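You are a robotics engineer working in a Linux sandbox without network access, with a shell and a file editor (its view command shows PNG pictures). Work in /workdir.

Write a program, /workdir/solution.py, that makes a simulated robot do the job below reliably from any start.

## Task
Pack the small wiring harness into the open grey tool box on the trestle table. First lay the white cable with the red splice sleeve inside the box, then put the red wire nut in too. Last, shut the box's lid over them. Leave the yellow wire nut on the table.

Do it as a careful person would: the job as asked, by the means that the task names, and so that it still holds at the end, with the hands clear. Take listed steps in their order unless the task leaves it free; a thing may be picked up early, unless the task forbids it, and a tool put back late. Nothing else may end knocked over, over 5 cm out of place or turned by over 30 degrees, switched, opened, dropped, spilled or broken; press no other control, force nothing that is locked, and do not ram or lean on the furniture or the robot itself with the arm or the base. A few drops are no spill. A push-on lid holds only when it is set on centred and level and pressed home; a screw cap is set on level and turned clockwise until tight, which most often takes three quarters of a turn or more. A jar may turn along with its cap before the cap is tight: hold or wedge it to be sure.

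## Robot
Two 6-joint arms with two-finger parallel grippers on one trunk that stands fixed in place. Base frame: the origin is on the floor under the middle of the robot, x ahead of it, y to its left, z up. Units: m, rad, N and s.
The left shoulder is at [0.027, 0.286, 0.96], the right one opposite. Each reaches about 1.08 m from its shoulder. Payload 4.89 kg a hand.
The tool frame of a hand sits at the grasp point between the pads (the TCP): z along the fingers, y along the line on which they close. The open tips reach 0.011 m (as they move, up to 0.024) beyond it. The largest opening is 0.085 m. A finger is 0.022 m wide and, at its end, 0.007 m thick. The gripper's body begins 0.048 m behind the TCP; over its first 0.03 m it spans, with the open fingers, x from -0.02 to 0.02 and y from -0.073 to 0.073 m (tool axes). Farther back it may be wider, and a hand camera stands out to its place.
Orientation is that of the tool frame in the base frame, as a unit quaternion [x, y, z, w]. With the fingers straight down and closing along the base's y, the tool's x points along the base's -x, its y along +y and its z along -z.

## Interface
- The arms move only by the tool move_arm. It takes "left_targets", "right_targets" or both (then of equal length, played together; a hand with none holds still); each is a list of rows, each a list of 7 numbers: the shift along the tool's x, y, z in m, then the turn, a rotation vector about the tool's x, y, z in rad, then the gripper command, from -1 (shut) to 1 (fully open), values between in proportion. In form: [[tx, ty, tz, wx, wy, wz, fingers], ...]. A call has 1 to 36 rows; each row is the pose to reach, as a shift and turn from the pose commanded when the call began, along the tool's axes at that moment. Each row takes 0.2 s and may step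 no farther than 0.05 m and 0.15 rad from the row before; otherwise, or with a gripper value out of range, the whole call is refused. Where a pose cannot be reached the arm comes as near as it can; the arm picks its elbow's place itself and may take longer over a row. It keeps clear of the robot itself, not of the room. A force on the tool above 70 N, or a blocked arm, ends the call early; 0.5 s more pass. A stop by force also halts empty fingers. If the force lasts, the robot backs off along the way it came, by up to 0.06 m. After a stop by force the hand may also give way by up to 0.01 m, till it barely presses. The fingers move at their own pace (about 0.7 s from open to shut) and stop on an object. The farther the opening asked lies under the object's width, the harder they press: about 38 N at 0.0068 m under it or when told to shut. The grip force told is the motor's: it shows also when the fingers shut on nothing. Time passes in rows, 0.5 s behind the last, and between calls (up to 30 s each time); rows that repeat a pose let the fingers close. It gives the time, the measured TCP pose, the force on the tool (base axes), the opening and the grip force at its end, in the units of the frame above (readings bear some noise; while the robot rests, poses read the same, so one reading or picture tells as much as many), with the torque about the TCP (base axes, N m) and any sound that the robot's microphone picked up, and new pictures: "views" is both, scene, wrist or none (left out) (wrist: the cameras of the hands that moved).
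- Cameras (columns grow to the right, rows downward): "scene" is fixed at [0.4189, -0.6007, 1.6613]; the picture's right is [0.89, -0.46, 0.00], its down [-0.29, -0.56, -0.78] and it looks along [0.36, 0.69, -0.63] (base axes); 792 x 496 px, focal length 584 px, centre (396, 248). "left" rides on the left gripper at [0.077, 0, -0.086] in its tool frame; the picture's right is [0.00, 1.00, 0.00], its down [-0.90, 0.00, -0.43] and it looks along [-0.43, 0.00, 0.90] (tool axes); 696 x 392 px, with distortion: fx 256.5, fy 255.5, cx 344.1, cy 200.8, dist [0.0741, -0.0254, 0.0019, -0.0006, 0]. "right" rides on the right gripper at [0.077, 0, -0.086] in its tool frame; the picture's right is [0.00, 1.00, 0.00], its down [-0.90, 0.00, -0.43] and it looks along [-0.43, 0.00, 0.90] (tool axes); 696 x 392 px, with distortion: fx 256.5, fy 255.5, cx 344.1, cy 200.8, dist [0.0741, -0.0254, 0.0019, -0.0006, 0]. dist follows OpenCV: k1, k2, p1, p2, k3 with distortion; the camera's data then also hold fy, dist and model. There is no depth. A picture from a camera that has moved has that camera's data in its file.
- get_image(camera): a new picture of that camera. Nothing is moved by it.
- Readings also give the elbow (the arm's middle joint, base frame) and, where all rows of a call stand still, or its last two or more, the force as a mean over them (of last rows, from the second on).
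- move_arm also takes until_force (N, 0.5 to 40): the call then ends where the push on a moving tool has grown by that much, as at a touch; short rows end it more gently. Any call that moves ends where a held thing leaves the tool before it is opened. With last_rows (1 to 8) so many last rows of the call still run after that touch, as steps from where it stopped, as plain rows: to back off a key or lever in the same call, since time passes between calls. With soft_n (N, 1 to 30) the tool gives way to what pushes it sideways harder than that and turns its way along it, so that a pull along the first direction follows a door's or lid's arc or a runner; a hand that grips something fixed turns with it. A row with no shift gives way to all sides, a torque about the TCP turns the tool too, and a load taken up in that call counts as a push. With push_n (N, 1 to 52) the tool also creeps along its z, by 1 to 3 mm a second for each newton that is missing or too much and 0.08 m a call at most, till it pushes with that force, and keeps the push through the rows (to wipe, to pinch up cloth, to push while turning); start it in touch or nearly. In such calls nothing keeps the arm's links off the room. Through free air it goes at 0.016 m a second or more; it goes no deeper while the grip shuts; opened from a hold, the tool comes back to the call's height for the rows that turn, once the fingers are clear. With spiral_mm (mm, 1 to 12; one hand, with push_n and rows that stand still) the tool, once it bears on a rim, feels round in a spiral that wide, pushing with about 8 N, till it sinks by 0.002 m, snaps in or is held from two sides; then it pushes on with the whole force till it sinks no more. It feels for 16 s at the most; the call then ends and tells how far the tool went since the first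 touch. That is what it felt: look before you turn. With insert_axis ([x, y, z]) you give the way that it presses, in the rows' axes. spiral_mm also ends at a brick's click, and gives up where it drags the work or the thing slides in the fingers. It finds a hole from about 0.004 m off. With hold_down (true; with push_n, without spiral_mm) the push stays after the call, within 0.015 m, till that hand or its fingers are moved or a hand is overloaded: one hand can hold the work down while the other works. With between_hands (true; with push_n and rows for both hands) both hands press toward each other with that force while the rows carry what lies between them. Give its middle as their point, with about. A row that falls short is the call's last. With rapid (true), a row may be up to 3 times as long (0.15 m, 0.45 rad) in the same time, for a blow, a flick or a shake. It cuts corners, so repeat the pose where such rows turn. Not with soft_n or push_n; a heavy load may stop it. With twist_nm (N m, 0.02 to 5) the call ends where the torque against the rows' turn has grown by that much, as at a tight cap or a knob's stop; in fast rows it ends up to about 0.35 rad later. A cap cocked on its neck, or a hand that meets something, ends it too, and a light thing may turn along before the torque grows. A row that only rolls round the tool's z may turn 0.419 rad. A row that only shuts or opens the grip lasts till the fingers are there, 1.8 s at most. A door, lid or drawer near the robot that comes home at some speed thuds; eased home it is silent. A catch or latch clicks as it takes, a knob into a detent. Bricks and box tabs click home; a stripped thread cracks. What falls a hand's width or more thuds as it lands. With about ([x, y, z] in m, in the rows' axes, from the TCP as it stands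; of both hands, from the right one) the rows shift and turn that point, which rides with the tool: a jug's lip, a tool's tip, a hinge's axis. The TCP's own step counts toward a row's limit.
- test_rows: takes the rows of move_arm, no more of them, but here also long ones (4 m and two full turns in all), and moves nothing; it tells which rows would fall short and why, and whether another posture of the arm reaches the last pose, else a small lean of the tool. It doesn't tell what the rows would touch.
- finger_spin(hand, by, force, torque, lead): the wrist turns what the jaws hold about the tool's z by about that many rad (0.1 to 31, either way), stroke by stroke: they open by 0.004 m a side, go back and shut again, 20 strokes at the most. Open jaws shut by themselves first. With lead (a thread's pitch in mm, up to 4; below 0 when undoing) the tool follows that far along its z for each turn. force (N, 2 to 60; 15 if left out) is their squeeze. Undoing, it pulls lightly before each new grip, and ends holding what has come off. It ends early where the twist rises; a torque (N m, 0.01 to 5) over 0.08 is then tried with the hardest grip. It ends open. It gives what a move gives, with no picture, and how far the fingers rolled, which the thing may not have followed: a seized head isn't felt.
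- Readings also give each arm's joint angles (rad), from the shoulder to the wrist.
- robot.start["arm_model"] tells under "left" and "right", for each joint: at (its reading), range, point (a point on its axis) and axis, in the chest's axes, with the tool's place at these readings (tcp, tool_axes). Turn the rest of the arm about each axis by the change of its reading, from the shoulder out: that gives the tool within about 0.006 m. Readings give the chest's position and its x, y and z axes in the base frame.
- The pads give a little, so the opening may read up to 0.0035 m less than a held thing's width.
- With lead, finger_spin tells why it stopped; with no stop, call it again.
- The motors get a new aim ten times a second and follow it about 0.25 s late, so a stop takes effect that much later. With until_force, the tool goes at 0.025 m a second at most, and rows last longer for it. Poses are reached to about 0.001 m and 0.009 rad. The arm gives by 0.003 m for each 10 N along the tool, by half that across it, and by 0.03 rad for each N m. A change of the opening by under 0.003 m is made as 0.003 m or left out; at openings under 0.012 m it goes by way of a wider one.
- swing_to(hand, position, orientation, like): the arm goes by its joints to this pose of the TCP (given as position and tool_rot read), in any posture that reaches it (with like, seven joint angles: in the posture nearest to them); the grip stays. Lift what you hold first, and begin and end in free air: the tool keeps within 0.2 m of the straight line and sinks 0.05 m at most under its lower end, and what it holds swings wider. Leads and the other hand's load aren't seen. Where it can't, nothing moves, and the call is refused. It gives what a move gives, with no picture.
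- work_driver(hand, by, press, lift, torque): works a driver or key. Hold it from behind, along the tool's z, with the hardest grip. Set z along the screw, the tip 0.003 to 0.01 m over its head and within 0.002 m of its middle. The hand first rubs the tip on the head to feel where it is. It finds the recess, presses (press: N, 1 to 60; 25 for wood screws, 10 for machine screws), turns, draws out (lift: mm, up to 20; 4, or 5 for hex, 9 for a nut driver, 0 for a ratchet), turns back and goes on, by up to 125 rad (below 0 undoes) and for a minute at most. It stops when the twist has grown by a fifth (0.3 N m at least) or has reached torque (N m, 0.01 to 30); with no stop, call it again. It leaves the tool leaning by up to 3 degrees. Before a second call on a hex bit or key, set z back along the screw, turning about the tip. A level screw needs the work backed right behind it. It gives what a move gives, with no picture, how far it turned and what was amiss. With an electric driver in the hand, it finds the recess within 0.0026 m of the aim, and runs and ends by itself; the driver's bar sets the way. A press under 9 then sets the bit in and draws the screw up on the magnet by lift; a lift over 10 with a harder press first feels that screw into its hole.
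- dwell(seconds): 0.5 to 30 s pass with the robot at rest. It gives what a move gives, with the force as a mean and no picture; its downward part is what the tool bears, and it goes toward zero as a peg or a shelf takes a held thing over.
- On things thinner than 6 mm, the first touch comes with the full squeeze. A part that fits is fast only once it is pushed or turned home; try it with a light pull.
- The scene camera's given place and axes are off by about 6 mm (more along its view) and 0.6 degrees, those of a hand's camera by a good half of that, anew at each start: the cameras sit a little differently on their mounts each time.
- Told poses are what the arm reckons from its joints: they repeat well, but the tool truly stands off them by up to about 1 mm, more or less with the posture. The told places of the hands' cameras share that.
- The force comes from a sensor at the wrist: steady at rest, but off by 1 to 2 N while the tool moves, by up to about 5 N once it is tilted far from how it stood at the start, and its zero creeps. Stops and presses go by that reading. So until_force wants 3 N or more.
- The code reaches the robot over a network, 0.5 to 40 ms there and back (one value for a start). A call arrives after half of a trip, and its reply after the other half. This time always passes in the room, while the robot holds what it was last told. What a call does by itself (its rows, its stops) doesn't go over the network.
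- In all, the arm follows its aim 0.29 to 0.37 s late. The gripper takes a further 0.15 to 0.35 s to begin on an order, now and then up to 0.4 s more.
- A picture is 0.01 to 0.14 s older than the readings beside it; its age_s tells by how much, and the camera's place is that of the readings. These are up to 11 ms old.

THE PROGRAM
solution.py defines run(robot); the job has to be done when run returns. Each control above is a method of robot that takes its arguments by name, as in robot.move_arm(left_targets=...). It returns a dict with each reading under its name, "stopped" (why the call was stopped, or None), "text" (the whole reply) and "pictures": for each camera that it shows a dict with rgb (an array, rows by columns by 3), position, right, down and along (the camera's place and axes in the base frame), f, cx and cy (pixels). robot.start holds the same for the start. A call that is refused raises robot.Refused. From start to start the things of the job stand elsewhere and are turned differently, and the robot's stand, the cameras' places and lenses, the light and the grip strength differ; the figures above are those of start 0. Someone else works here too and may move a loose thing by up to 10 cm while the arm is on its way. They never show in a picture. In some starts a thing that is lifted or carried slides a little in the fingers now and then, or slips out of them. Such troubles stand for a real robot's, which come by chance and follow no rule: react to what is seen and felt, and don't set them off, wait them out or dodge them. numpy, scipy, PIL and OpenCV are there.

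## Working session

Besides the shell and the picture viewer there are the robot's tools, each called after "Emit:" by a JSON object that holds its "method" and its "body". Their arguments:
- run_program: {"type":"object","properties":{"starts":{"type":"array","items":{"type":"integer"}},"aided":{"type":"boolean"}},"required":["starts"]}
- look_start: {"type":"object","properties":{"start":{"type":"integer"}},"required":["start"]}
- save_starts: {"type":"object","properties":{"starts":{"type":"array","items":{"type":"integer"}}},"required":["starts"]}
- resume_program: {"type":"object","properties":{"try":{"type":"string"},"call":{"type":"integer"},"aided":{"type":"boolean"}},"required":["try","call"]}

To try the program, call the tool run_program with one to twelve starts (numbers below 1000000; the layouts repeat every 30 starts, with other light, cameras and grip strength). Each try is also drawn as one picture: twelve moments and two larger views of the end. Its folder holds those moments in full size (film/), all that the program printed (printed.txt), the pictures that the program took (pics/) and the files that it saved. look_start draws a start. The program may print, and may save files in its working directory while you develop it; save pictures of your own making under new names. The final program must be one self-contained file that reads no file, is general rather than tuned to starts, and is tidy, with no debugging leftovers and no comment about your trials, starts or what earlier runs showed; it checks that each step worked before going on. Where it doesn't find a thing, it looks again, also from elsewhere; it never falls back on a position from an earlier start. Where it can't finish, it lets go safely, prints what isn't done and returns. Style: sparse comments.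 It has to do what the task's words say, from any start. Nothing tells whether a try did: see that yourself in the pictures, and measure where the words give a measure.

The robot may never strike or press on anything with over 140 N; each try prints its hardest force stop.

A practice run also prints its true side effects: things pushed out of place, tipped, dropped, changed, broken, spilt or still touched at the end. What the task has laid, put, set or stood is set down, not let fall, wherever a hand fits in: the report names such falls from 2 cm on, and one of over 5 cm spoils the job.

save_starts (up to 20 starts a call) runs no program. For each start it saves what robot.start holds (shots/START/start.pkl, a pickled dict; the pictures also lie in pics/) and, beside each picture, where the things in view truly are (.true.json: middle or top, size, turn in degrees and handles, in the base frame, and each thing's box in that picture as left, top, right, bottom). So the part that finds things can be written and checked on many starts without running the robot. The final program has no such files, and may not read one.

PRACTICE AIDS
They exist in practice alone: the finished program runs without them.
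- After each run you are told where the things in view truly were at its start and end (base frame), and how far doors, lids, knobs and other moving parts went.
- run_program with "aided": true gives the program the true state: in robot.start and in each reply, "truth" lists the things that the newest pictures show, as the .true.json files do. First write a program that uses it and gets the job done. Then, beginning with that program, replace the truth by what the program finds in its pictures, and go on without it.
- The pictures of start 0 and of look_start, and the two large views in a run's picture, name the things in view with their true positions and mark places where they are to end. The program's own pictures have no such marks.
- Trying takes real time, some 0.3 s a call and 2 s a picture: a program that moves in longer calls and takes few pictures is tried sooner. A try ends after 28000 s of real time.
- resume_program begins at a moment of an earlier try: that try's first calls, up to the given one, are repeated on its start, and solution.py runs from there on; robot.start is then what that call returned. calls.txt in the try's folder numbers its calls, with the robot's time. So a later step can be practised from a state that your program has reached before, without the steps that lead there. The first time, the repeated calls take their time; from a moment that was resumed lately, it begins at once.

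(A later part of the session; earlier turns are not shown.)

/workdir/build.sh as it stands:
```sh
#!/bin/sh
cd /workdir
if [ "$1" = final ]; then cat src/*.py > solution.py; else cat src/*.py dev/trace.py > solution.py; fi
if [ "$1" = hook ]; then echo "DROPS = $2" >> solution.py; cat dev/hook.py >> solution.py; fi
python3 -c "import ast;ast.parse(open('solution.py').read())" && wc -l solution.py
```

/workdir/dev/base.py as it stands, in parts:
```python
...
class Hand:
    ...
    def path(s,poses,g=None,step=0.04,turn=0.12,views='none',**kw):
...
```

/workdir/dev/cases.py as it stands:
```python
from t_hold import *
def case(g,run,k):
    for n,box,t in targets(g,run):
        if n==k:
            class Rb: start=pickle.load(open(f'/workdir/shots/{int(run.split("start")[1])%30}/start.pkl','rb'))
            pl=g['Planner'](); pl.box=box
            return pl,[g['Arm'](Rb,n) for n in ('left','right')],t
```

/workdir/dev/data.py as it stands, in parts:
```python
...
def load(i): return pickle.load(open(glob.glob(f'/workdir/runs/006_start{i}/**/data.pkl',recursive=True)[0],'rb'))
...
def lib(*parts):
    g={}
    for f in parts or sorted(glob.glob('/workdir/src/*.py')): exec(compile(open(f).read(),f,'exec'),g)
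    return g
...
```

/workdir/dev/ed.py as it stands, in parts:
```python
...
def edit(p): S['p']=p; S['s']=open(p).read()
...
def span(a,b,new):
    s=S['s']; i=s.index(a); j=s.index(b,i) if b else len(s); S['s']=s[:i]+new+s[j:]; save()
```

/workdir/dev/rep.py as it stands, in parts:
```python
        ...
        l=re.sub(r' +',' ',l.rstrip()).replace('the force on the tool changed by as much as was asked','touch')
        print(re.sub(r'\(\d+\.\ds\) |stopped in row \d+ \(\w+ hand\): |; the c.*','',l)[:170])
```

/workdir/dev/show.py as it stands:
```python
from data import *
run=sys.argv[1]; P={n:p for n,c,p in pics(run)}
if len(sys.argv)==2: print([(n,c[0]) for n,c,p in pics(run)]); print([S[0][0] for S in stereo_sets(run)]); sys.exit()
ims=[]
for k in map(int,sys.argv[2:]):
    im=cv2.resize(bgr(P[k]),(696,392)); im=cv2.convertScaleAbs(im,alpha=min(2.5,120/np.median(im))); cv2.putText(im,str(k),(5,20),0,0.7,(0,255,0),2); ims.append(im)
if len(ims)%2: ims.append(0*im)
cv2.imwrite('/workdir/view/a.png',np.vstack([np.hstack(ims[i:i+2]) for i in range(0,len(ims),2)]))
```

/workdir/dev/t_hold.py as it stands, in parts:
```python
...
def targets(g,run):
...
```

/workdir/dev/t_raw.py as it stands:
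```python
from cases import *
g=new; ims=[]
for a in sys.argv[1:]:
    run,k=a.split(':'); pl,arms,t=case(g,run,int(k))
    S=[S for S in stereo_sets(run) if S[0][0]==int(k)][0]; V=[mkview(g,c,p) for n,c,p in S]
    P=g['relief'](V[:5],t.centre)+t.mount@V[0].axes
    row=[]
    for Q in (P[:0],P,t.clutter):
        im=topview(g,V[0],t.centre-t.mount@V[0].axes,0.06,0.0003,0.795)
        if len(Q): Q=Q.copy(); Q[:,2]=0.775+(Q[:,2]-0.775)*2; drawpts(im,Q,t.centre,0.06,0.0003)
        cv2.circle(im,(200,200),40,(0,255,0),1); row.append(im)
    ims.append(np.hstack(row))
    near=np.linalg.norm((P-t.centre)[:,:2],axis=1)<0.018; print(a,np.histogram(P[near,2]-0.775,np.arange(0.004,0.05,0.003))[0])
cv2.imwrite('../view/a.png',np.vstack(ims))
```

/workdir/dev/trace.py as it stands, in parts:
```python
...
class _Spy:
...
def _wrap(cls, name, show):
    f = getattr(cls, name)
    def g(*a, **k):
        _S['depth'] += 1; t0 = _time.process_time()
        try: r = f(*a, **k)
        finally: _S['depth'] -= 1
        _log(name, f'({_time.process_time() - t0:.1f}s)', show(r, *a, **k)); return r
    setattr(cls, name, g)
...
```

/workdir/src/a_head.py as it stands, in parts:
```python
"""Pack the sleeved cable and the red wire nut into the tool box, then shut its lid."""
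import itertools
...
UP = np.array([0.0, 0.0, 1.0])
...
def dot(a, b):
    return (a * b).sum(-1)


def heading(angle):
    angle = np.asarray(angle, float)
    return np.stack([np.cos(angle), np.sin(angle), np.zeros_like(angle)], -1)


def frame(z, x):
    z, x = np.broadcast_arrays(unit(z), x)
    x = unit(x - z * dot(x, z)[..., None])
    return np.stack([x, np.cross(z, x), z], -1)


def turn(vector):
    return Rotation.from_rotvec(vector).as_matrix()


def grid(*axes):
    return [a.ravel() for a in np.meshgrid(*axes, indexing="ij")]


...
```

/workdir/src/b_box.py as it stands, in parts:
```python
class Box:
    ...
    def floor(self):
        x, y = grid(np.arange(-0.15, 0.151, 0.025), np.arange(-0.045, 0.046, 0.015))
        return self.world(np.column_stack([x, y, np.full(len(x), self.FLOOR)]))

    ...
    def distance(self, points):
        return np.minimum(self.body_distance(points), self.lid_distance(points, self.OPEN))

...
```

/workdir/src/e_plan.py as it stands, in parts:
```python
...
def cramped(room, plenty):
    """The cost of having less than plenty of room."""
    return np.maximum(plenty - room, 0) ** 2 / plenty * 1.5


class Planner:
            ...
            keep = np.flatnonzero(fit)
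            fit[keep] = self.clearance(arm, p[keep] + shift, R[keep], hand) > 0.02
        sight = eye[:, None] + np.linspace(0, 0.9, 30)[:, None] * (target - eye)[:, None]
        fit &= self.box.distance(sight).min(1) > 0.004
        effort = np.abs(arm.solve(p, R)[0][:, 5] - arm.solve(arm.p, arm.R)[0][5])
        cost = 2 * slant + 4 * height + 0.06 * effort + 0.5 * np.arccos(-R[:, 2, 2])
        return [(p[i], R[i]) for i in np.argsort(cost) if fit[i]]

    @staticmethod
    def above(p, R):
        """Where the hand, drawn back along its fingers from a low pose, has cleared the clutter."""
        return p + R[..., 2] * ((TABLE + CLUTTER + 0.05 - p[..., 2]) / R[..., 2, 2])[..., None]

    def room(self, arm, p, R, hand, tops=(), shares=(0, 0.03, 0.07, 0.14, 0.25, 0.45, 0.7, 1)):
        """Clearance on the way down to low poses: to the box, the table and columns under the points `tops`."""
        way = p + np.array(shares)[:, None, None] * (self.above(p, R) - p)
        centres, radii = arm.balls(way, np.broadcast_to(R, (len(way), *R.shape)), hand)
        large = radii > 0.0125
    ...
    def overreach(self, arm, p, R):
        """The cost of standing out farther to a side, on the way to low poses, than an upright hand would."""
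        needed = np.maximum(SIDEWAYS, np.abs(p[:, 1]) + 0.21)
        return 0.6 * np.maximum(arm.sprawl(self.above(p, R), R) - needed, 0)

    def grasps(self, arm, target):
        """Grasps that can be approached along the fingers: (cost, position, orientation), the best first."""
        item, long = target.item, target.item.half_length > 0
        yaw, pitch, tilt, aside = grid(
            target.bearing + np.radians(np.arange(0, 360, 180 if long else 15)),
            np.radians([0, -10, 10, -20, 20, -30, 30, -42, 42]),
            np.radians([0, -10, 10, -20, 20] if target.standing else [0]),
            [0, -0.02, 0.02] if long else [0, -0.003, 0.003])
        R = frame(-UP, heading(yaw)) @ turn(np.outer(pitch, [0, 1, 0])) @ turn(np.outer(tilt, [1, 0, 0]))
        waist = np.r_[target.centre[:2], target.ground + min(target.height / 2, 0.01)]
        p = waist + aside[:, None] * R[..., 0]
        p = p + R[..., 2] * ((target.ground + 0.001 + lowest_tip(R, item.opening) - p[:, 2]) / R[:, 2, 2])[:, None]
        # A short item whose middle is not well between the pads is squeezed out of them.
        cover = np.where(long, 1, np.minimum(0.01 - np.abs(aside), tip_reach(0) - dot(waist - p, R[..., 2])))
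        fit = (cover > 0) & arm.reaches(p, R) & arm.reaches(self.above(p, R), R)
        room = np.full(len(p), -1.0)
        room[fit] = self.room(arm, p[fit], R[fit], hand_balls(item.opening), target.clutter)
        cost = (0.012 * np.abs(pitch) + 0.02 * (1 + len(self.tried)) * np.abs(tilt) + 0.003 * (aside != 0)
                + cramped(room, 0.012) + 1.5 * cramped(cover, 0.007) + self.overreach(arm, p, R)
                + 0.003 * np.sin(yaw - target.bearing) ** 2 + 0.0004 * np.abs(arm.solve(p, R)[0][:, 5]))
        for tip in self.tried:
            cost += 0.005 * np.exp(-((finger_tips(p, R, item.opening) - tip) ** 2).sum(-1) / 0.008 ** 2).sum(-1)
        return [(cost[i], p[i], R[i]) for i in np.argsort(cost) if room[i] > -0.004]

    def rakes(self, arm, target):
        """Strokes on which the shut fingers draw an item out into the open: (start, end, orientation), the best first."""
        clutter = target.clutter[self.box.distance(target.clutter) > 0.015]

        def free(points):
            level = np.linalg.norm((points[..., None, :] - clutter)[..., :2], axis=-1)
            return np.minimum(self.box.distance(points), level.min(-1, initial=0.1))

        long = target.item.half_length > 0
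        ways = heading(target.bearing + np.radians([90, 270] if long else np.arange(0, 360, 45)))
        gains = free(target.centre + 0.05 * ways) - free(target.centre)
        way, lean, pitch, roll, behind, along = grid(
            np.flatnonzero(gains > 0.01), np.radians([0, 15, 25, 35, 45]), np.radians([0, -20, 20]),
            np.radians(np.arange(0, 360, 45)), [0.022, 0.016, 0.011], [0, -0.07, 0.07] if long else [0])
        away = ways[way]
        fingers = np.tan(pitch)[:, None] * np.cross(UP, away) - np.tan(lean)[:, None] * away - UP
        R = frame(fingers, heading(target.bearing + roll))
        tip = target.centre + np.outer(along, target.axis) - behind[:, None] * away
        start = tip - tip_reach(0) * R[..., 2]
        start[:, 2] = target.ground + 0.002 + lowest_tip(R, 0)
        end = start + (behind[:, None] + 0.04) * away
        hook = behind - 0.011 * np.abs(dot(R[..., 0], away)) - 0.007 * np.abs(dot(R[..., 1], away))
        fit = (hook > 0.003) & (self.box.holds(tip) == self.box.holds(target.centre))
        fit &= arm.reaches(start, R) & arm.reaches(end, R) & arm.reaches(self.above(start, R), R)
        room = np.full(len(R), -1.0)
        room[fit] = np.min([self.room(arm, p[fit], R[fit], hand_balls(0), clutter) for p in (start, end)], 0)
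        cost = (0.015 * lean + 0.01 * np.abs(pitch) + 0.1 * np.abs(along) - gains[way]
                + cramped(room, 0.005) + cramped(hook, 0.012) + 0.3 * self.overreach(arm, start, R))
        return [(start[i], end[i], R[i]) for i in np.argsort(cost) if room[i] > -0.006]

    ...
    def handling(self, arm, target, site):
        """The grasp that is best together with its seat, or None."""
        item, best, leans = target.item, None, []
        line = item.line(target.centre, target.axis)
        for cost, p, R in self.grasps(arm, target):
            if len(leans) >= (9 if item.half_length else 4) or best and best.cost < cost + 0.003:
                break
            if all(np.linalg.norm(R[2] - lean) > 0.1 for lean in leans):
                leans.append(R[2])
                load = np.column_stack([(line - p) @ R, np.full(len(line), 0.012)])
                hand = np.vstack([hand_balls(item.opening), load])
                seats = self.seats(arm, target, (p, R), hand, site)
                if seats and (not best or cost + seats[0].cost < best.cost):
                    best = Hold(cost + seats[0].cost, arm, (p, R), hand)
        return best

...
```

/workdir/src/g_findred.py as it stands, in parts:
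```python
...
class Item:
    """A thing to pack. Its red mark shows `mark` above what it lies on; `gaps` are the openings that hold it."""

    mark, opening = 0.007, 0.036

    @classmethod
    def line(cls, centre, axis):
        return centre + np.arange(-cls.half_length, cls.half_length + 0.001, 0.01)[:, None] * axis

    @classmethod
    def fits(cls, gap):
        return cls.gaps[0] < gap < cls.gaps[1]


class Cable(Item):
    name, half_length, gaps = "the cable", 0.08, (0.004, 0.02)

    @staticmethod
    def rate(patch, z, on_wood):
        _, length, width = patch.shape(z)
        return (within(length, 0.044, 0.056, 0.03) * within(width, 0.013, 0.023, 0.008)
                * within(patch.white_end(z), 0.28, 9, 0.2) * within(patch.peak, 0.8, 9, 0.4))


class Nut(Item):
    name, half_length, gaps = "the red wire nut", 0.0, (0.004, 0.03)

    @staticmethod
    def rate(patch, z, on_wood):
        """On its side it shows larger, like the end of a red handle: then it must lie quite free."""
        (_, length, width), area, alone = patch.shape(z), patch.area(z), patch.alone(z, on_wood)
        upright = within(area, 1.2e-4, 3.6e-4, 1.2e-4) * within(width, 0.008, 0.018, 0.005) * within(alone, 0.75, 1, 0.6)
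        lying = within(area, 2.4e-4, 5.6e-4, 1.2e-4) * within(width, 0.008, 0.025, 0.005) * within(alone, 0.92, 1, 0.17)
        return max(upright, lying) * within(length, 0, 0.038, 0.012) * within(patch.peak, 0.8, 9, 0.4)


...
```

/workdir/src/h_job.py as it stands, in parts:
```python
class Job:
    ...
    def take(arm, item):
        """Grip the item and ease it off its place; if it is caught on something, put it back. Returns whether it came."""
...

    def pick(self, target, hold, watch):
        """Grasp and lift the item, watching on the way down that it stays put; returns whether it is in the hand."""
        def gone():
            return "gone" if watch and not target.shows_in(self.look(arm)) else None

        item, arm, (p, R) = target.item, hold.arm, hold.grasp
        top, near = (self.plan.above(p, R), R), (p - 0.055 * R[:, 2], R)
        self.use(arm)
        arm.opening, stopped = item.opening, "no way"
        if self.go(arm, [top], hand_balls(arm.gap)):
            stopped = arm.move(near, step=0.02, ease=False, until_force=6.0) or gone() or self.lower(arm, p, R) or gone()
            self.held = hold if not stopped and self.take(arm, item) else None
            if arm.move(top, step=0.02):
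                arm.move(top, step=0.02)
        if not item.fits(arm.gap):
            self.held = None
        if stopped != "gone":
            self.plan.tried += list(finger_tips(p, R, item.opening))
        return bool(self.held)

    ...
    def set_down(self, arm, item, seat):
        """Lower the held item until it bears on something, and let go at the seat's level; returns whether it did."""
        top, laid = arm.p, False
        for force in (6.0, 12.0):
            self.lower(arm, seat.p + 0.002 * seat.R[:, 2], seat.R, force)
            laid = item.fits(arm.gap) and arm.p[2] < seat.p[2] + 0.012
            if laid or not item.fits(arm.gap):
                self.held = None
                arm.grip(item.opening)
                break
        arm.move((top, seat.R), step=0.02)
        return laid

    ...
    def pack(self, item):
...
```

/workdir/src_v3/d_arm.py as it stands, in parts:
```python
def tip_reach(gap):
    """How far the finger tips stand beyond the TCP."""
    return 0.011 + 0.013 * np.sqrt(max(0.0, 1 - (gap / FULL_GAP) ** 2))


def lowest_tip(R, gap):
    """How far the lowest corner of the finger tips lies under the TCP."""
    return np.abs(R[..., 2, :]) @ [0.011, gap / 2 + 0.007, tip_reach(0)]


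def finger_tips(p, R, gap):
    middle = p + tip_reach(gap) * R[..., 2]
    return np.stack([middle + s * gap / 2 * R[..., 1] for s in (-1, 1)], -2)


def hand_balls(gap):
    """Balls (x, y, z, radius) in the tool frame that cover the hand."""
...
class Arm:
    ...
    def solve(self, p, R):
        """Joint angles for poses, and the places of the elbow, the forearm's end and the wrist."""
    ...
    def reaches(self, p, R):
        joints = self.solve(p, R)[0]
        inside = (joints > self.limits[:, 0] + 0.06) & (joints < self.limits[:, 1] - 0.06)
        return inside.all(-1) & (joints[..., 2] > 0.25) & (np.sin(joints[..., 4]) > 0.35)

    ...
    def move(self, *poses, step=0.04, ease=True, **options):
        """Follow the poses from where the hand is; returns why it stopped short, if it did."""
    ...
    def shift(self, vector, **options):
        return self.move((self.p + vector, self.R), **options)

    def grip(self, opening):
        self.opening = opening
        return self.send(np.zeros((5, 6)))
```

```bash
cd /workdir; awk -F'[][]' '$2>225 && $2<345' runs/028_start187/log.txt | sed -E 's/ +/ /g; s/stopped in row/row/; s/the red wire nut//; s/\(..?\..s\)//' | cut -c1-185; grep pack runs/028_start187/log.txt; python3 dev/show.py 028_start187 | head -1 | tr -d " '" | cut -c 380-900
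```

```text
[ 232.1] shows_in  True
[ 236.9] shows_in  True
[ 239.0] grip 0 -> 0.0289 [ 0.7417 -0.0638 0.8056]
[ 244.9] pick  True left gap 0.0289
[ 249.1] . left {} [ 0.688 -0.1583 0.9744] F [ 0.5 0.4 -0.6] gap 0.0 row 16 (left hand): the held thing left the tool; the commanded pose is now the []
[ 249.1] !! heard: thud
[ 249.1] go FAILED left 304 [ 0.688 -0.1583 0.9744] [ 0.6874 -0.1799 0.975 ]
[ 259.7] look_at  [ 0.688 -0.1583 0.775 ] 0 right 1792
[ 261.8] look_at  [ 0.633 -0.1525 0.786 ] 0 right 1933
[ 274.1] measure   [ 0.6333 -0.1549 0.7862] r 1.00 yaw -144 ground 0.779 miss 0.2 pts 1458 ERR [-2.7 0.1 0.2]
[ 274.1] handling  right [ 0.6391 -0.1507 0.8063] z [-0.28 -0.2 -0.94] y [ 0.59 -0.81 0. ] cost 11.7
[ 286.9] shows_in  True
[ 291.6] shows_in  True
[ 293.7] grip 0 -> 0.0238 [ 0.639 -0.1507 0.8064]
[ 299.4] pick  True right gap 0.0113
[ 303.1] box_moved  False [ 0.6874 -0.1482] 270.0 err [-2.5738 1.833 ] -0.0
[ 311.9] . right {'until_force': 6.0} [ 0.6873 -0.2356 0.8207] F [-1.9 0.7 0.8] gap 0.0113 row 9 (right hand): the force on the tool changed by as much as was asked; the []
[ 313.8] . right {'until_force': 4.0} [ 0.6872 -0.2356 0.8206] F [-2. 0.7 0.5] gap 0.0113 row 3 (right hand): the force on the tool changed by as much as was asked; the []
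[ 316.8] set_down  False local [ 0.0928 -0. 0.0323] z [-0. -0.34 -0.94] y [ 1. -0. 0.] cost 1.0
[ 318.3] box_moved  False [ 0.6874 -0.1482] 270.0 err [-2.5738 1.833 ] -0.0
[ 327.1] . right {'until_force': 6.0} [ 0.6875 -0.2618 0.8207] F [-1.8 0.6 0.8] gap 0.0109 row 9 (right hand): the force on the tool changed by as much as was asked; the []
[ 329.2] . right {'until_force': 4.0} [ 0.6876 -0.2619 0.8203] F [-2. 0.5 0. ] gap 0.0109 row 3 (right hand): the force on the tool changed by as much as was asked; the []
[ 331.0] . right {} [ 0.6887 -0.2308 0.906 ] F [-1.8 0. 0.1] gap 0.0 row 7 (right hand): the held thing left the tool; the commanded pose is now the []
[ 331.0] set_down  False local [ 0.1178 -0. 0.0323] z [-0. -0.34 -0.94] y [ 1. -0. 0.] cost 1.2
[ 333.7] look_at  [ 0.6887 -0.2308 0.775 ] 0 right 1680
[ 335.9] look_at  [ 0.7095 -0.2695 0.786 ] 0 right 1365
[  88.7]  pack (2.7s) the cable [-0.0516 -0.      0.026 ]
[ 430.8]  pack (35.1s) the red wire nut [0.082  0.0017 0.026 ]
1,r),(163,r),(165,r),(168,r),(171,r),(175,r),(181,r),(182,s),(188,r),(189,s),(195,r),(198,r),(200,r),(202,r),(204,r),(206,r),(209,r),(212,r),(214,r),(216,r),(218,r),(220,r),(222,r),(226,r),(230,r),(233,r),(239,r),(240,s),(245,r),(249,r),(250,s)]
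```

```bash
cd /workdir; python3 - <<'E'
import sys; sys.path.insert(0,'dev'); from ed import *
edit('src/e_plan.py')
span("    def rakes(","        long = target.item.half_length > 0\n",'''    def free(self, target, points):
        """Level distance from points to the box and to what stands around a target."""
        clutter = target.clutter[self.box.distance(target.clutter) > 0.015]
        level = np.linalg.norm((points[..., None, :] - clutter)[..., :2], axis=-1)
        return np.minimum(self.box.distance(points), level.min(-1, initial=0.1))

    def way_out(self, target, hold):
        """The level shift that takes a gripped item out from under whatever may overhang it."""
        (p, R), ways = hold.grasp, heading(np.radians(np.arange(0, 360, 20)))
        shifts = np.vstack([np.zeros(3), 0.008 * ways, 0.016 * ways])
        turns, hand = np.broadcast_to(R, (len(shifts), 3, 3)), hand_balls(0.018)
        room = np.min([self.room(hold.arm, p + share * shifts, turns, hand, target.clutter) for share in (0.5, 1)], 0)
        cost = (cramped(room, 0.006) + 0.5 * cramped(self.free(target, target.centre + shifts), 0.028)
                + 0.05 * np.linalg.norm(shifts, axis=1))
        return shifts[np.where(hold.arm.reaches(p + shifts, turns), cost, 9).argmin()]

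    def rakes(self, arm, target):
        """Strokes on which the shut fingers draw an item out into the open: (start, end, orientation), the best first."""
        clutter = target.clutter[self.box.distance(target.clutter) > 0.015]
''')
rep("gains = free(target.centre + 0.05 * ways) - free(target.centre)","gains = self.free(target, target.centre + 0.05 * ways) - self.free(target, target.centre)")
edit('src/h_job.py')
span("    @staticmethod\n    def take(","    def pick(",'''    def take(self, target, hold):
        """Grip the item and ease it off its place; if it is caught on something, put it back. Returns whether it came."""
        item, arm, out = target.item, hold.arm, self.plan.way_out(target, hold)
        arm.grip(0)
        level = arm.p[2]
        if item.fits(arm.gap):
            arm.shift(-0.003 * arm.R[:, 2])
            if out.any():
                arm.shift(out, step=0.003, ease=False, until_force=4.0)
            if not arm.shift(-0.04 * arm.R[:, 2], step=0.005, ease=False, until_force=4.0):
                return True
        if item.fits(arm.gap):
            arm.shift((level - arm.p[2]) / arm.R[2, 2] * arm.R[:, 2], step=0.003, ease=False, until_force=10.0)
        arm.grip(item.opening)
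        return False

''')
rep("self.take(arm, item) else None","self.take(target, hold) else None")
rep("""            if arm.move(top, step=0.02):
                arm.move(top, step=0.02)
""","""            top = self.plan.above(arm.p, R), R
            if arm.move(top, step=0.02):
                arm.move(top, step=0.02)
""")
rep("arm.p[2] < seat.p[2] + 0.012","arm.p[2] < seat.p[2] + 0.02")
E
cat >> dev/trace.py <<'E'
_wrap(Planner, 'way_out', lambda r, *a: (r * 1000).round())
E
cd dev; cat > t_out.py <<'E'
from t_hold import *
import pickle
N=pickle.load(open('/tmp/nuts.pkl','rb')); part=int(sys.argv[1]); g=new
for run,n,pose,d in N[part::2]:
    class Rb: start=pickle.load(open(f'/workdir/shots/{int(run.split("start")[1])%30}/start.pkl','rb'))
    t=g['Target'].__new__(g['Target']); vars(t).update(d); t.item=g['Nut']
    pl=g['Planner'](); pl.box=box=g['Box'](*pose); hs=[]
    for name in ('left','right'):
        if all(h.cost>0.025 for h in hs): hs+=filter(None,[pl.handling(g['Arm'](Rb,name),t,(box.floor(),np.zeros((0,3))))])
    if not hs: continue
    h=min(hs,key=lambda h:h.cost); p,R=h.grasp; t0=time.time(); o=pl.way_out(t,h); t0=time.time()-t0
    room=[pl.room(h.arm,(p+s)[None],R[None],g['hand_balls'](0.018),t.clutter)[0] for s in (0*o,o)]
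    fr=[pl.free(t,t.centre+s) for s in (0*o,o)]
    print(run[9:],n,'S' if t.standing else 'L',(o[:2]*1000).round().astype(int).tolist(),'room %.0f>%.0f free %.0f>%.0f'%tuple(1000*np.r_[room,fr]) if o.any() else '%.0f'%(fr[0]*1000),end='; ',flush=True)
print(t0)
E
(python3 t_out.py 0 > /tmp/a.txt & python3 t_out.py 1 > /tmp/b.txt; wait); cat /tmp/a.txt /tmp/b.txt
```

```text
157 113 S [1, 8] room 4>6 free 26>27; 157 169 L [1, -8] room -2>-1 free 15>13; 171 171 S [-3, -16] room 3>15 free 11>27; 171 247 L [1, -8] room 0>1 free 20>20; 164 178 L [15, 5] room -3>3 free 29>43; 153 212 L [-3, 16] room -7>-5 free 10>19; 153 251 L [0, 0] 11; 153 242 S [-8, 0] room 2>7 free 19>26; 180 57 S [0, 0] 41; 200 51 S [12, 10] room 2>7 free 16>27; 205 80 S [0, 0] 33; 180 57 S [0, 0] 48; 191 105 S [-4, -7] room -4>-4 free 8>8; 198 51 S [-12, 10] room 7>16 free 16>28; 203 52 S [0, 0] 44; 206 105 S [6, 5] room 3>6 free 37>44; 188 75 S [-15, -5] room 1>9 free 12>28; 194 51 S [-16, 0] room 4>12 free 12>28; 210 55 S [0, 0] 48; 183 77 S [-8, 0] room 8>14 free 20>28; 185 52 S [0, 0] 43; 185 100 L [0, 0] 100; 186 78 S [0, 0] 36; 189 51 S [-8, 0] room 7>12 free 19>27; 201 55 S [3, -16] room 2>11 free 12>27; 204 53 S [4, -7] room 2>6 free 22>27; 210 56 S [0, 0] 48; 201 55 S [-3, -16] room 2>14 free 12>27; 210 56 S [0, 0] 46; 187 52 S [0, 0] 31; 195 107 L [15, -5] room 2>6 free 1>17; 196 52 S [6, -5] room 3>5 free 25>29; 196 110 L [0, 0] 43; 196 164 L [-16, 0] room -4>1 free 1>12; 208 79 S [15, -5] room -6>-4 free 12>25; 208 151 L [0, 0] 47; 0.38571596145629883
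157 141 L [-1, 8] room -1>-1 free 20>21; 157 257 L [-8, 0] room -1>-1 free 15>23; 171 200 L [0, 0] 21; 164 150 S [-8, 0] room 8>13 free 18>26; 153 183 S [-8, 0] room 6>13 free 20>28; 153 232 L [0, 0] 14; 153 270 L [0, 0] 31; 157 137 S [0, 0] 25; 190 52 S [0, 0] 62; 201 55 S [3, -16] room 4>15 free 12>27; 209 78 S [0, 0] 30; 191 78 S [16, 0] room 2>10 free 20>36; 197 74 S [0, 0] 32; 198 77 S [0, 0] 60; 206 82 S [1, -8] room 1>3 free 24>27; 182 52 S [0, 0] 44; 193 101 S [0, 0] 56; 207 53 S [8, 0] room 2>7 free 19>26; 181 53 S [0, 0] 31; 184 53 S [0, 0] 25; 185 75 S [0, 0] 77; 185 127 L [0, 0] 100; 240 85 S [-8, 0] room 3>5 free 44>45; 192 54 S [4, -7] room 4>8 free 25>30; 201 89 S [0, 0] 100; 204 76 S [0, 0] 46; 210 92 S [0, 0] 49; 201 89 S [0, 0] 100; 210 92 S [0, 0] 46; 195 52 S [0, 0] 14; 195 138 L [0, 0] 39; 196 86 L [0, 0] 35; 196 140 L [0, 0] 23; 199 52 S [0, 0] 31; 202 53 S [0, 0] 26; 208 53 S [15, -5] room 0>10 free 18>32; 208 121 L [0, 0] 37; 208 171 L [0, 0] 58; 0.6465768814086914
```

```bash
cd /workdir; ./build.sh
```

```text
1356 solution.py
```

Emit:
{"method": "run_program", "body": {"starts": [268,251,261,248,270,260], "aided": false}}

```text
start 268: the program ran to its end; ended at 214 s after 85 calls; force stops 0; side effects: none; picture: runs/029_start268/film.png
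truly, at the start (base frame, m): sleeved cable splice middle [0.723, 0.295, 0.78], turned 169.0 degrees; tool box middle [0.674, -0.117, 0.836], turned 89.0 degrees; wire nut middle [0.945, 0.13, 0.788], turned -49.0 degrees; tool box lid middle [0.499, -0.114, 0.992], turned to 105.0 degrees (shut 0.0, open 105.0)
truly, at the end (base frame, m): sleeved cable splice middle [0.658, -0.044, 0.784], turned 88.0 degrees; tool box middle [0.674, -0.117, 0.836], turned 89.0 degrees; wire nut middle [0.62, -0.169, 0.792], turned -133.0 degrees; tool box lid middle [0.675, -0.117, 0.942], turned to -0.0 degrees (shut 0.0, open 105.0)
truly, parts that move: tool box lid turns from 0 (shut) to 105 (open) degrees: 105 at the start, -0 to 105 on the way, -0 at the end; screw gun chuck turns from 0 (shut) to 360 (open) degrees: -0 at the start, -0 to 0.1 on the way, 0.1 at the end; screw gun direction switch slides from 0 (shut) to 8 (open) mm: 0 at the start, 0 to 0 on the way, 0 at the end; screw gun trigger slides from 0 (shut) to 8 (open) mm: -0 at the start, -0 to -0 on the way, -0 at the end; second cleat screw slides from 0 (shut) to 10 (open) mm: 0 at the start, 0 to 0 on the way, 0 at the end; third cleat screw slides from 0 (shut) to 16 (open) mm: -0 at the start, -0 to -0 on the way, -0 at the end; table charger switch turns from 0 (shut) to 52 (open) degrees: -0 at the start, -0 to -0 on the way, -0 at the end; pack five release button turns from 0 (shut) to 12 (open) degrees: -0 at the start, -0 to -0 on the way, -0 at the end

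start 251: the program ran to its end; ended at 268 s after 102 calls; force stops 0; side effects: screw gun chuck was changed; picture: runs/029_start251/film.png
truly, at the start (base frame, m): sleeved cable splice middle [0.696, 0.166, 0.78], turned -104.0 degrees; tool box middle [0.69, -0.15, 0.836], turned -90.0 degrees; wire nut middle [0.942, 0.12, 0.788], turned 63.0 degrees; tool box lid middle [0.865, -0.15, 0.992], turned to 105.0 degrees (shut 0.0, open 105.0)
truly, at the end (base frame, m): sleeved cable splice middle [0.687, -0.096, 0.784], turned -120.0 degrees; tool box middle [0.69, -0.15, 0.836], turned -90.0 degrees; wire nut middle [0.685, -0.191, 0.792], turned -58.0 degrees; tool box lid middle [0.689, -0.15, 0.942], turned to -0.0 degrees (shut 0.0, open 105.0)
truly, parts that move: tool box lid turns from 0 (shut) to 105 (open) degrees: 105 at the start, -0 to 105 on the way, -0 at the end; screw gun chuck turns from 0 (shut) to 360 (open) degrees: -0 at the start, -0 to 22.6 on the way, 22.6 at the end; screw gun direction switch slides from 0 (shut) to 8 (open) mm: 0 at the start, 0 to 0 on the way, 0 at the end; screw gun trigger slides from 0 (shut) to 8 (open) mm: -0 at the start, -0 to -0 on the way, -0 at the end; pack five release button turns from 0 (shut) to 12 (open) degrees: -0 at the start, -0 to -0 on the way, -0 at the end; third cleat screw slides from 0 (shut) to 16 (open) mm: -0 at the start, -0 to -0 on the way, -0 at the end; second cleat screw slides from 0 (shut) to 10 (open) mm: 0 at the start, 0 to 0 on the way, 0 at the end; first cleat screw slides from 0 (shut) to 10 (open) mm: 0 at the start, 0 to 0 on the way, 0 at the end

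start 261: the program ran to its end; ended at 230 s after 86 calls; force stops 0; side effects: none; picture: runs/029_start261/film.png
truly, at the start (base frame, m): sleeved cable splice middle [0.452, -0.062, 0.78], turned -50.0 degrees; tool box middle [0.861, -0.032, 0.836], turned 5.0 degrees; wire nut middle [0.501, 0.143, 0.788], turned 64.0 degrees; tool box lid middle [0.845, 0.142, 0.992], turned to 105.0 degrees (shut 0.0, open 105.0)
truly, at the end (base frame, m): tool box middle [0.861, -0.032, 0.836], turned 5.0 degrees; tool box lid middle [0.861, -0.033, 0.942], turned to -0.0 degrees (shut 0.0, open 105.0); mesh tape roll middle [0.34, 0.48, 0.851], turned 90.0 degrees
truly, parts that move: tool box lid turns from 0 (shut) to 105 (open) degrees: 105 at the start, -0 to 105 on the way, -0 at the end; screw gun chuck turns from 0 (shut) to 360 (open) degrees: -0 at the start, -0 to -0 on the way, -0 at the end; second cleat screw slides from 0 (shut) to 10 (open) mm: 0 at the start, 0 to 0 on the way, 0 at the end; first cleat screw slides from 0 (shut) to 10 (open) mm: 0 at the start, 0 to 0 on the way, 0 at the end; third cleat screw slides from 0 (shut) to 16 (open) mm: -0 at the start, -0 to -0 on the way, -0 at the end; screw gun direction switch slides from 0 (shut) to 8 (open) mm: 0 at the start, 0 to 0 on the way, 0 at the end; screw gun trigger slides from 0 (shut) to 8 (open) mm: -0 at the start, -0 to -0 on the way, -0 at the end; table charger switch turns from 0 (shut) to 52 (open) degrees: -0 at the start, -0 to -0 on the way, -0 at the end

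start 248: the program ran to its end; ended at 210 s after 84 calls; force stops 0; side effects: none; picture: runs/029_start248/film.png
truly, at the start (base frame, m): sleeved cable splice middle [0.664, 0.354, 0.78], turned -54.0 degrees; tool box middle [0.736, -0.089, 0.836], turned 99.0 degrees; wire nut middle [0.889, 0.26, 0.788], turned -123.0 degrees; tool box lid middle [0.564, -0.117, 0.992], turned to 105.0 degrees (shut 0.0, open 105.0)
truly, at the end (base frame, m): sleeved cable splice middle [0.725, -0.016, 0.784], turned -51.0 degrees; tool box middle [0.736, -0.089, 0.836], turned 99.0 degrees; wire nut middle [0.731, -0.144, 0.792], turned 146.0 degrees; tool box lid middle [0.737, -0.089, 0.942], turned to -0.0 degrees (shut 0.0, open 105.0)
truly, parts that move: tool box lid turns from 0 (shut) to 105 (open) degrees: 105 at the start, -0 to 105 on the way, -0 at the end; screw gun chuck turns from 0 (shut) to 360 (open) degrees: -0 at the start, -0 to -0 on the way, -0 at the end; screw gun direction switch slides from 0 (shut) to 8 (open) mm: 0 at the start, 0 to 0 on the way, 0 at the end; screw gun trigger slides from 0 (shut) to 8 (open) mm: -0 at the start, -0 to -0 on the way, -0 at the end; third cleat screw slides from 0 (shut) to 16 (open) mm: -0 at the start, -0 to -0 on the way, -0 at the end; table charger switch turns from 0 (shut) to 52 (open) degrees: -0 at the start, -0 to -0 on the way, -0 at the end; pack five release button turns from 0 (shut) to 12 (open) degrees: -0 at the start, -0 to -0 on the way, -0 at the end; second cleat screw slides from 0 (shut) to 10 (open) mm: 0 at the start, 0 to 0 on the way, 0 at the end

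start 270: the program ran to its end; ended at 232 s after 85 calls; force stops 0; side effects: none; picture: runs/029_start270/film.png
truly, at the start (base frame, m): sleeved cable splice middle [0.391, 0.118, 0.78], turned 92.0 degrees; tool box middle [0.889, -0.047, 0.836], turned 4.0 degrees; wire nut middle [0.671, 0.273, 0.788], turned 99.0 degrees; tool box lid middle [0.876, 0.127, 0.992], turned to 105.0 degrees (shut 0.0, open 105.0)
truly, at the end (base frame, m): tool box middle [0.89, -0.047, 0.837], turned 4.0 degrees; tool box lid middle [0.89, -0.048, 0.942], turned to -0.0 degrees (shut 0.0, open 105.0); mesh tape roll middle [0.34, 0.48, 0.851], turned 90.0 degrees
truly, parts that move: tool box lid turns from 0 (shut) to 105 (open) degrees: 105 at the start, -0 to 105 on the way, -0 at the end; screw gun chuck turns from 0 (shut) to 360 (open) degrees: -0 at the start, -0 to -0 on the way, -0 at the end; second cleat screw slides from 0 (shut) to 10 (open) mm: 0 at the start, 0 to 0 on the way, 0 at the end; first cleat screw slides from 0 (shut) to 10 (open) mm: 0 at the start, 0 to 0 on the way, 0 at the end; third cleat screw slides from 0 (shut) to 16 (open) mm: -0 at the start, -0 to -0 on the way, -0 at the end; table charger switch turns from 0 (shut) to 52 (open) degrees: -0 at the start, -0 to -0 on the way, -0 at the end; screw gun trigger slides from 0 (shut) to 8 (open) mm: -0 at the start, -0 to -0 on the way, -0 at the end; pack five release button turns from 0 (shut) to 12 (open) degrees: -0 at the start, -0 to -0 on the way, -0 at the end

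start 260: the program ran to its end; ended at 248 s after 101 calls; force stops 0; side effects: none; picture: runs/029_start260/film.png
truly, at the start (base frame, m): sleeved cable splice middle [0.421, -0.016, 0.78], turned 77.0 degrees; tool box middle [0.892, 0.022, 0.836], turned -170.0 degrees; wire nut middle [0.53, 0.311, 0.788], turned 137.0 degrees; tool box lid middle [0.922, -0.15, 0.992], turned to 105.0 degrees (shut 0.0, open 105.0); second cleat screw middle [0.47, 0.25, 0.819], slid to 0.0 (shut 0.0, open 0.01); first cleat screw middle [0.42, 0.25, 0.819], slid to 0.0 (shut 0.0, open 0.01); screw box middle [0.51, 0.48, 0.872], turned 20.0 degrees; screw gun chuck middle [0.654, 0.264, 0.807], turned to -0.0 degrees (shut 0.0, open 360.0); wire nut middle [0.595, 0.25, 0.788], turned 90.0 degrees; single wall box middle [0.55, 0.39, 0.81], turned 100.0 degrees
truly, at the end (base frame, m): sleeved cable splice middle [0.819, 0.009, 0.784], turned 40.0 degrees; tool box middle [0.892, 0.022, 0.836], turned -170.0 degrees; wire nut middle [0.971, 0.035, 0.792], turned -133.0 degrees; tool box lid middle [0.892, 0.023, 0.942], turned to -0.0 degrees (shut 0.0, open 105.0); screw box middle [0.51, 0.48, 0.872], turned 20.0 degrees
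truly, parts that move: tool box lid turns from 0 (shut) to 105 (open) degrees: 105 at the start, -0 to 105 on the way, -0 at the end; second cleat screw slides from 0 (shut) to 10 (open) mm: 0 at the start, 0 to 0 on the way, 0 at the end; first cleat screw slides from 0 (shut) to 10 (open) mm: 0 at the start, 0 to 0 on the way, 0 at the end; screw gun chuck turns from 0 (shut) to 360 (open) degrees: -0 at the start, -0 to -0 on the way, -0 at the end; third cleat screw slides from 0 (shut) to 16 (open) mm: -0 at the start, -0 to -0 on the way, -0 at the end; screw gun direction switch slides from 0 (shut) to 8 (open) mm: 0 at the start, 0 to 0 on the way, 0 at the end; screw gun trigger slides from 0 (shut) to 8 (open) mm: -0 at the start, -0 to -0 on the way, -0 at the end; table charger switch turns from 0 (shut) to 52 (open) degrees: -0 at the start, -0 to -0 on the way, -0 at the end
```

```bash
cd /workdir; python3 dev/brief.py 029; grep -h way_out runs/029*/log.txt | tr -s ' \n' ' '
```

```text
029_start248 box L C l7 g12 set | L N l25 g16 set | click shut 
029_start251 box L C l1 g12 set | L N l35 r- TOUCH4@139 L N l45 r- g15 set | click shut 
029_start260 box L C l2 g12 set | L N l17 GONE@124 L N l23 g16 set | click shut 
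029_start261 box L C l- r2 g12 set | L N l- r23 g16 set | click shut 
029_start268 box L C l12 g12 set | L N l33 r- g16 set | click shut 
029_start270 box L C l- r4 g12 set | L N l- r17 g15 set | click shut 
[ 63.2] way_out (0.0s) [0. 0. 0.] [ 130.0] way_out (0.1s) [-15. 5. 0.] [ 66.2] way_out (0.0s) [0. 0. 0.] [ 180.3] way_out (0.3s) [15. 5. 0.] [ 62.8] way_out (0.0s) [0. 0. 0.] [ 160.6] way_out (0.2s) [15. 5. 0.] [ 71.5] way_out (0.0s) [0. 0. 0.] [ 148.1] way_out (0.1s) [ 3. -16. 0.] [ 64.8] way_out (0.0s) [0. 0. 0.] [ 131.8] way_out (0.2s) [16. 0. 0.] [ 70.9] way_out (0.1s) [0. 0. 0.] [ 151.5] way_out (0.3s) [0. 0. 0.] 
```

```bash
cd /workdir; awk -F'[][]' '$2>100 && $2<195' runs/029_start251/log.txt | sed -E 's/ +/ /g; s/stopped in row/row/; s/the red wire nut//; s/\(..?\..s\)//' | cut -c1-165; python3 dev/show.py 029_start251 | tr -d " '" | cut -c 130-900; ls runs/029_start251; cd dev; K=$(python3 show.py 029_start251 | tail -1 | tr -d '[],'); set -- $K; python3 t_raw.py 029_start251:$2 029_start251:$3
```

```text
[ 104.2] look_at  [0.9437 0.1175 0.782 ] 0 left 376
[ 121.2] measure   [0.942 0.1185 0.7815] r 1.00 yaw 64 ground 0.775 miss 0.3 pts 5400
[ 121.2] handling  left [0.9422 0.1184 0.8015] z [ 0.17 -0.03 -0.98] y [0.19 0.98 0. ] cost 35.2
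[ 121.2] handling  right none
[ 134.4] shows_in  True
[ 139.3] . left {'until_force': 4.0} [0.9424 0.119 0.8053] F [ 1.3 -0.7 2.2] gap 0.0363 row 9 (left hand): the force on the tool changed by as much as was asked; the
[ 142.3] pick  False left gap 0.0363
[ 147.2] look_at  [0.942 0.1185 0.7815] 0 left 372
[ 162.7] measure   [0.942 0.1189 0.7823] r 1.00 yaw 71 ground 0.775 miss 0.4 pts 4233
[ 162.7] handling  left [0.9416 0.1225 0.8055] z [ 0.16 -0.19 -0.97] y [ 0.1 0.98 -0.17] cost 45.9
[ 162.7] handling  right none
[ 180.3] way_out  [15. 5. 0.]
[ 182.8] grip 0 -> 0.0152 [0.9414 0.1226 0.8061]
[ 190.3] pick  True left gap 0.0152
56,l),(59,l),(61,l),(63,l),(65,l),(69,l),(73,l),(80,l),(82,l),(84,l),(86,l),(88,l),(92,l),(106,l),(107,s),(113,l),(117,r),(118,s)]

calls.txt
film
film.png
log.txt
pics
printed.txt
solution.py
029_start251:56 [ 0  0 11  5  7  3  0  0  0  4  0  0  0  0  0]
029_start251:80 [ 0  0  1  4  0 15  5  0  0  0  0  0  0  0  0]
```

View /workdir/view/a.png

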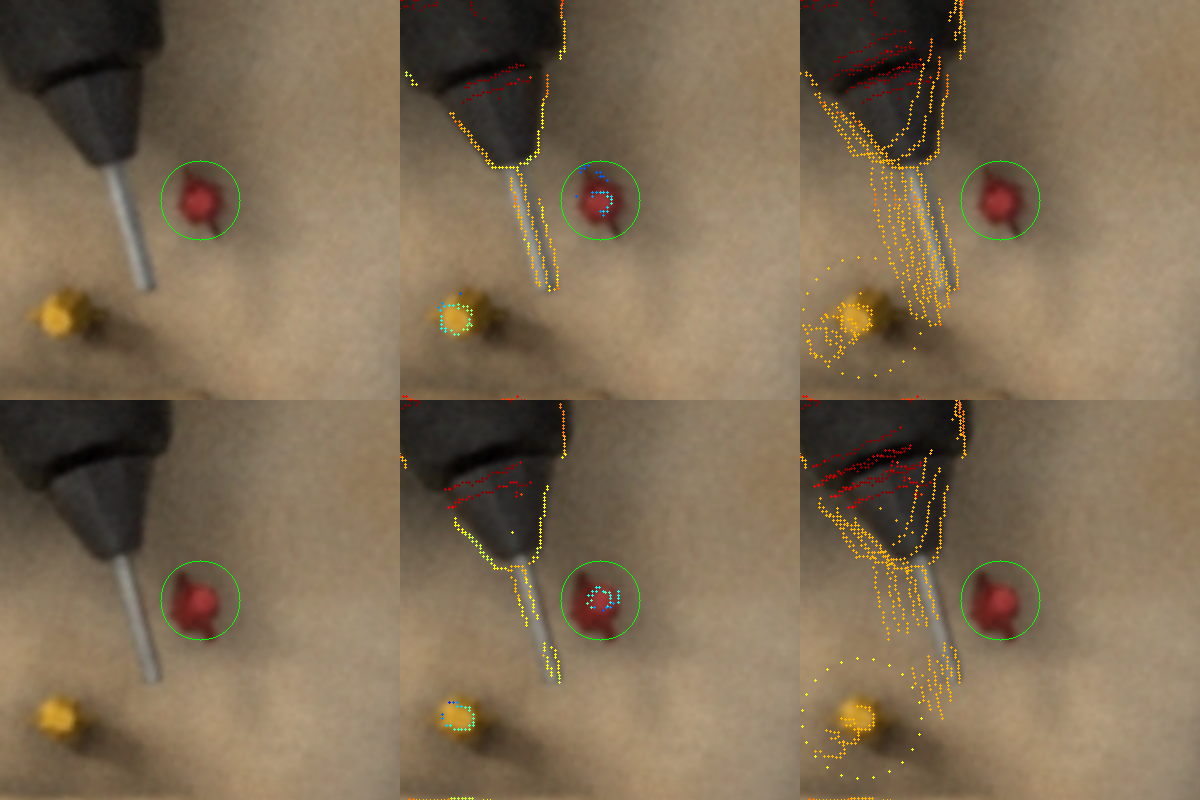

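```bash
cd /workdir; rm -rf src_v3; cp -r src src_v3; python3 - <<'E'
import sys; sys.path.insert(0,'dev'); from ed import *
edit('src/e_plan.py')
span("    def grasps(","    def free(",'''    def rate_grasps(self, arm, target, choices):
        """Costs, room and poses for rows of yaw, pitch, tilt and the shifts along the pads and between them."""
        item, long = target.item, target.item.half_length > 0
        yaw, pitch, tilt, aside, offset = choices.T
        R = frame(-UP, heading(yaw)) @ turn(np.outer(pitch, [0, 1, 0])) @ turn(np.outer(tilt, [1, 0, 0]))
        waist = np.r_[target.centre[:2], target.ground + min(target.height / 2, 0.01)]
        p = waist + aside[:, None] * R[..., 0] + offset[:, None] * R[..., 1]
        p = p + R[..., 2] * ((target.ground + 0.001 + lowest_tip(R, item.opening) - p[:, 2]) / R[:, 2, 2])[:, None]
        # A short item whose middle is not well between the pads is squeezed out of them.
        cover = np.where(long, 1, np.minimum(0.01 - np.abs(aside), tip_reach(0) - dot(waist - p, R[..., 2])))
        fit = (cover > 0) & arm.reaches(p, R) & arm.reaches(self.above(p, R), R)
        room = np.full(len(p), -1.0)
        room[fit] = self.room(arm, p[fit], R[fit], hand_balls(item.opening), target.clutter)
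        cost = (0.012 * np.abs(pitch) + 0.02 * (1 + len(self.tried)) * np.abs(tilt)
                + 0.003 * ((aside / item.aside) ** 2 + (offset / 0.003) ** 2 + np.sin(yaw - target.bearing) ** 2)
                + cramped(room, 0.012) + 1.5 * cramped(cover, 0.007) + self.overreach(arm, p, R)
                + 0.0004 * np.abs(arm.solve(p, R)[0][:, 5]))
        for tip in self.tried:
            cost += 0.005 * np.exp(-((finger_tips(p, R, item.opening) - tip) ** 2).sum(-1) / 0.008 ** 2).sum(-1)
        return cost, room, p, R

    def grasps(self, arm, target):
        """Grasps along the fingers, from a grid that is then refined: (cost, position, orientation), the best first."""
        item, long = target.item, target.item.half_length > 0
        choices = np.column_stack(grid(
            target.bearing + np.radians(np.arange(0, 360, 180 if long else 15)),
            np.radians([0, -10, 10, -20, 20, -30, 30, -42, 42]),
            np.radians([0, -10, 10, -20, 20] if target.standing else [0]), [0, -item.aside, item.aside], [0]))
        cost, room, p, R = self.rate_grasps(arm, target, choices)
        spread = np.array([0.1 * (not long), 0.07, 0.05 * target.standing, 0.4 * item.aside, 0.0015])
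        for share in (1, 0.6, 0.3):
            more = self.random.normal(np.repeat(choices[np.argsort(cost)[:20]], 15, 0), share * spread)
            choices = np.vstack([choices, more])
            cost, room, p, R = map(np.concatenate, zip((cost, room, p, R), self.rate_grasps(arm, target, more)))
        return [(cost[i], p[i], R[i]) for i in np.argsort(cost) if room[i] > -0.004]

''')
rep("np.linalg.norm(R[2] - lean) > 0.1 for","np.linalg.norm(R[2] - lean) > 0.15 for")
edit('src/g_findred.py')
rep('''    name, half_length, gaps = "the cable", 0.08, (0.004, 0.02)''','''    name, half_length, aside, gaps = "the cable", 0.08, 0.02, (0.004, 0.02)''')
rep('''    name, half_length, gaps = "the red wire nut", 0.0, (0.004, 0.03)''','''    name, half_length, aside, gaps = "the red wire nut", 0.0, 0.003, (0.004, 0.03)''')
rep('''    """A thing to pack. Its red mark shows `mark` above what it lies on; `gaps` are the openings that hold it."""
''','''    """A thing to pack. Its red mark shows `mark` above what it lies on.

    It may be gripped `aside` from its middle; `gaps` are the openings that hold it.
    """
''')
E
cd dev; python3 - <<'E'
from t_hold import *
import pickle
out=pickle.load(open('/tmp/nuts.pkl','rb'))
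for d in sorted(glob.glob('/workdir/runs/029_start*')):
    run=d.split('/')[-1]
    for n,box,t in targets(new,run):
        d_=dict(vars(t)); d_.pop('item'); out.append((run,n,box.pose,d_))
pickle.dump(out,open('/tmp/nuts.pkl','wb'))
E
cat > t_nuts.py <<'E'
from t_hold import *
import pickle
old=lib(*sorted(glob.glob('/workdir/src_v3/*.py')))
N=pickle.load(open('/tmp/nuts.pkl','rb')); part=int(sys.argv[1]); N=[n for n in N if n[0][:3] in sys.argv[2:]]
for run,n,pose,d in N[part::2]:
    class Rb: start=pickle.load(open(f'/workdir/shots/{int(run.split("start")[1])%30}/start.pkl','rb'))
    outs=[]
    for g in (old,new):
        t=g['Target'].__new__(g['Target']); vars(t).update(d); t.item=g['Nut']; t0=time.time()
        pl=g['Planner'](); pl.box=box=g['Box'](*pose); hs=[]
        for name in ('left','right'):
            if all(h.cost>0.025 for h in hs): hs+=filter(None,[pl.handling(g['Arm'](Rb,name),t,(box.floor(),np.zeros((0,3))))])
        if not hs: outs.append('none'); continue
        h=min(hs,key=lambda h:h.cost); p,R=h.grasp; w=(np.r_[t.centre[:2],t.ground+min(t.height/2,.01)]-p)@R
        room=pl.room(h.arm,p[None],R[None],g['hand_balls'](0.036),t.clutter)[0]
        outs.append(f'{h.arm.name[0]} c{h.cost*1000:.0f} p{np.degrees(np.arcsin(R[2,0])):.0f} t{np.degrees(np.arcsin(R[2,1])):.0f} x{w[0]*1000:.0f} y{w[1]*1000:.0f} d{24-w[2]*1000:.0f} r{room*1000:.0f}')
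    print(run[9:],n,'S' if t.standing else 'L',outs[0],'|',outs[1],f'{time.time()-t0:.0f}s',flush=True)
E
(python3 t_nuts.py 0 022 023 029 > /tmp/a.txt & python3 t_nuts.py 1 022 023 029 > /tmp/b.txt; wait); cat /tmp/a.txt /tmp/b.txt | sort
```

```text
180 57 S r c15 p-20 t0 x0 y0 d6 r5 | r c13 p-21 t-3 x2 y-0 d5 r8 9s
182 52 S l c31 p20 t0 x-0 y0 d6 r9 | l c20 p17 t-1 x-1 y-2 d6 r10 4s
188 75 S l c25 p0 t0 x-3 y-0 d9 r2 | l c18 p-3 t0 x-3 y-0 d8 r5 3s
191 105 S l c47 p-10 t-10 x-3 y-0 d2 r-3 | l c36 p-17 t0 x-1 y1 d6 r-3 5s
191 78 S l c31 p-10 t-10 x3 y-0 d3 r2 | l c20 p-6 t-4 x2 y-2 d6 r3 3s
193 101 S l c18 p-10 t0 x-0 y-0 d7 r11 | l c15 p-1 t1 x0 y0 d9 r11 4s
194 51 S l c22 p0 t0 x0 y0 d9 r4 | l c21 p-5 t2 x-1 y0 d7 r7 3s
197 74 S l c17 p-20 t0 x0 y-0 d6 r8 | l c15 p15 t-1 x-1 y0 d6 r9 5s
198 51 S l c13 p-10 t0 x-3 y-0 d7 r7 | l c11 p-2 t0 x-1 y0 d8 r6 1s
198 77 S l c3 p0 t0 x0 y0 d9 r15 | l c3 p0 t0 x0 y0 d9 r15 1s
203 52 S l c11 p-20 t0 x0 y0 d6 r9 | l c9 p-16 t-0 x1 y-1 d6 r11 3s
206 105 S l c38 p-30 t-9 x3 y-0 d1 r3 | l c32 p-30 t-6 x3 y-1 d3 r3 3s
206 82 S l c30 p-20 t0 x0 y-0 d6 r-2 | l c24 p-19 t3 x-0 y1 d4 r1 2s
207 53 S l c38 p-10 t0 x3 y-0 d8 r6 | l c29 p-5 t-0 x1 y-1 d8 r7 6s
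210 55 S r c19 p-20 t0 x-3 y-0 d4 r6 | r c13 p-21 t-0 x1 y-0 d6 r7 10s
248 53 S l c22 p10 t0 x3 y-0 d7 r4 | l c18 p-6 t-1 x-2 y-0 d7 r6 2s
251 56 S l c35 p-10 t0 x3 y-0 d8 r-2 | l c23 p-7 t-2 x3 y0 d7 r1 4s
251 80 S l c32 p-10 t-10 x3 y-0 d3 r2 | l c22 p-6 t-5 x4 y-1 d6 r4 3s
260 52 S l c15 p0 t0 x3 y-0 d9 r5 | l c10 p-6 t-0 x-2 y1 d8 r7 5s
260 76 S l c18 p0 t-10 x3 y0 d5 r6 | l c11 p6 t-1 x2 y-1 d7 r6 4s
261 57 S r c23 p-10 t0 x-3 y-0 d7 r2 | r c19 p-3 t-1 x-3 y-1 d8 r3 4s
268 53 S l c25 p10 t0 x-0 y0 d7 r2 | l c23 p-10 t1 x1 y-1 d7 r4 3s
270 56 S r c16 p-20 t0 x-0 y-0 d6 r5 | r c13 p-21 t-0 x2 y-1 d6 r7 9s
```

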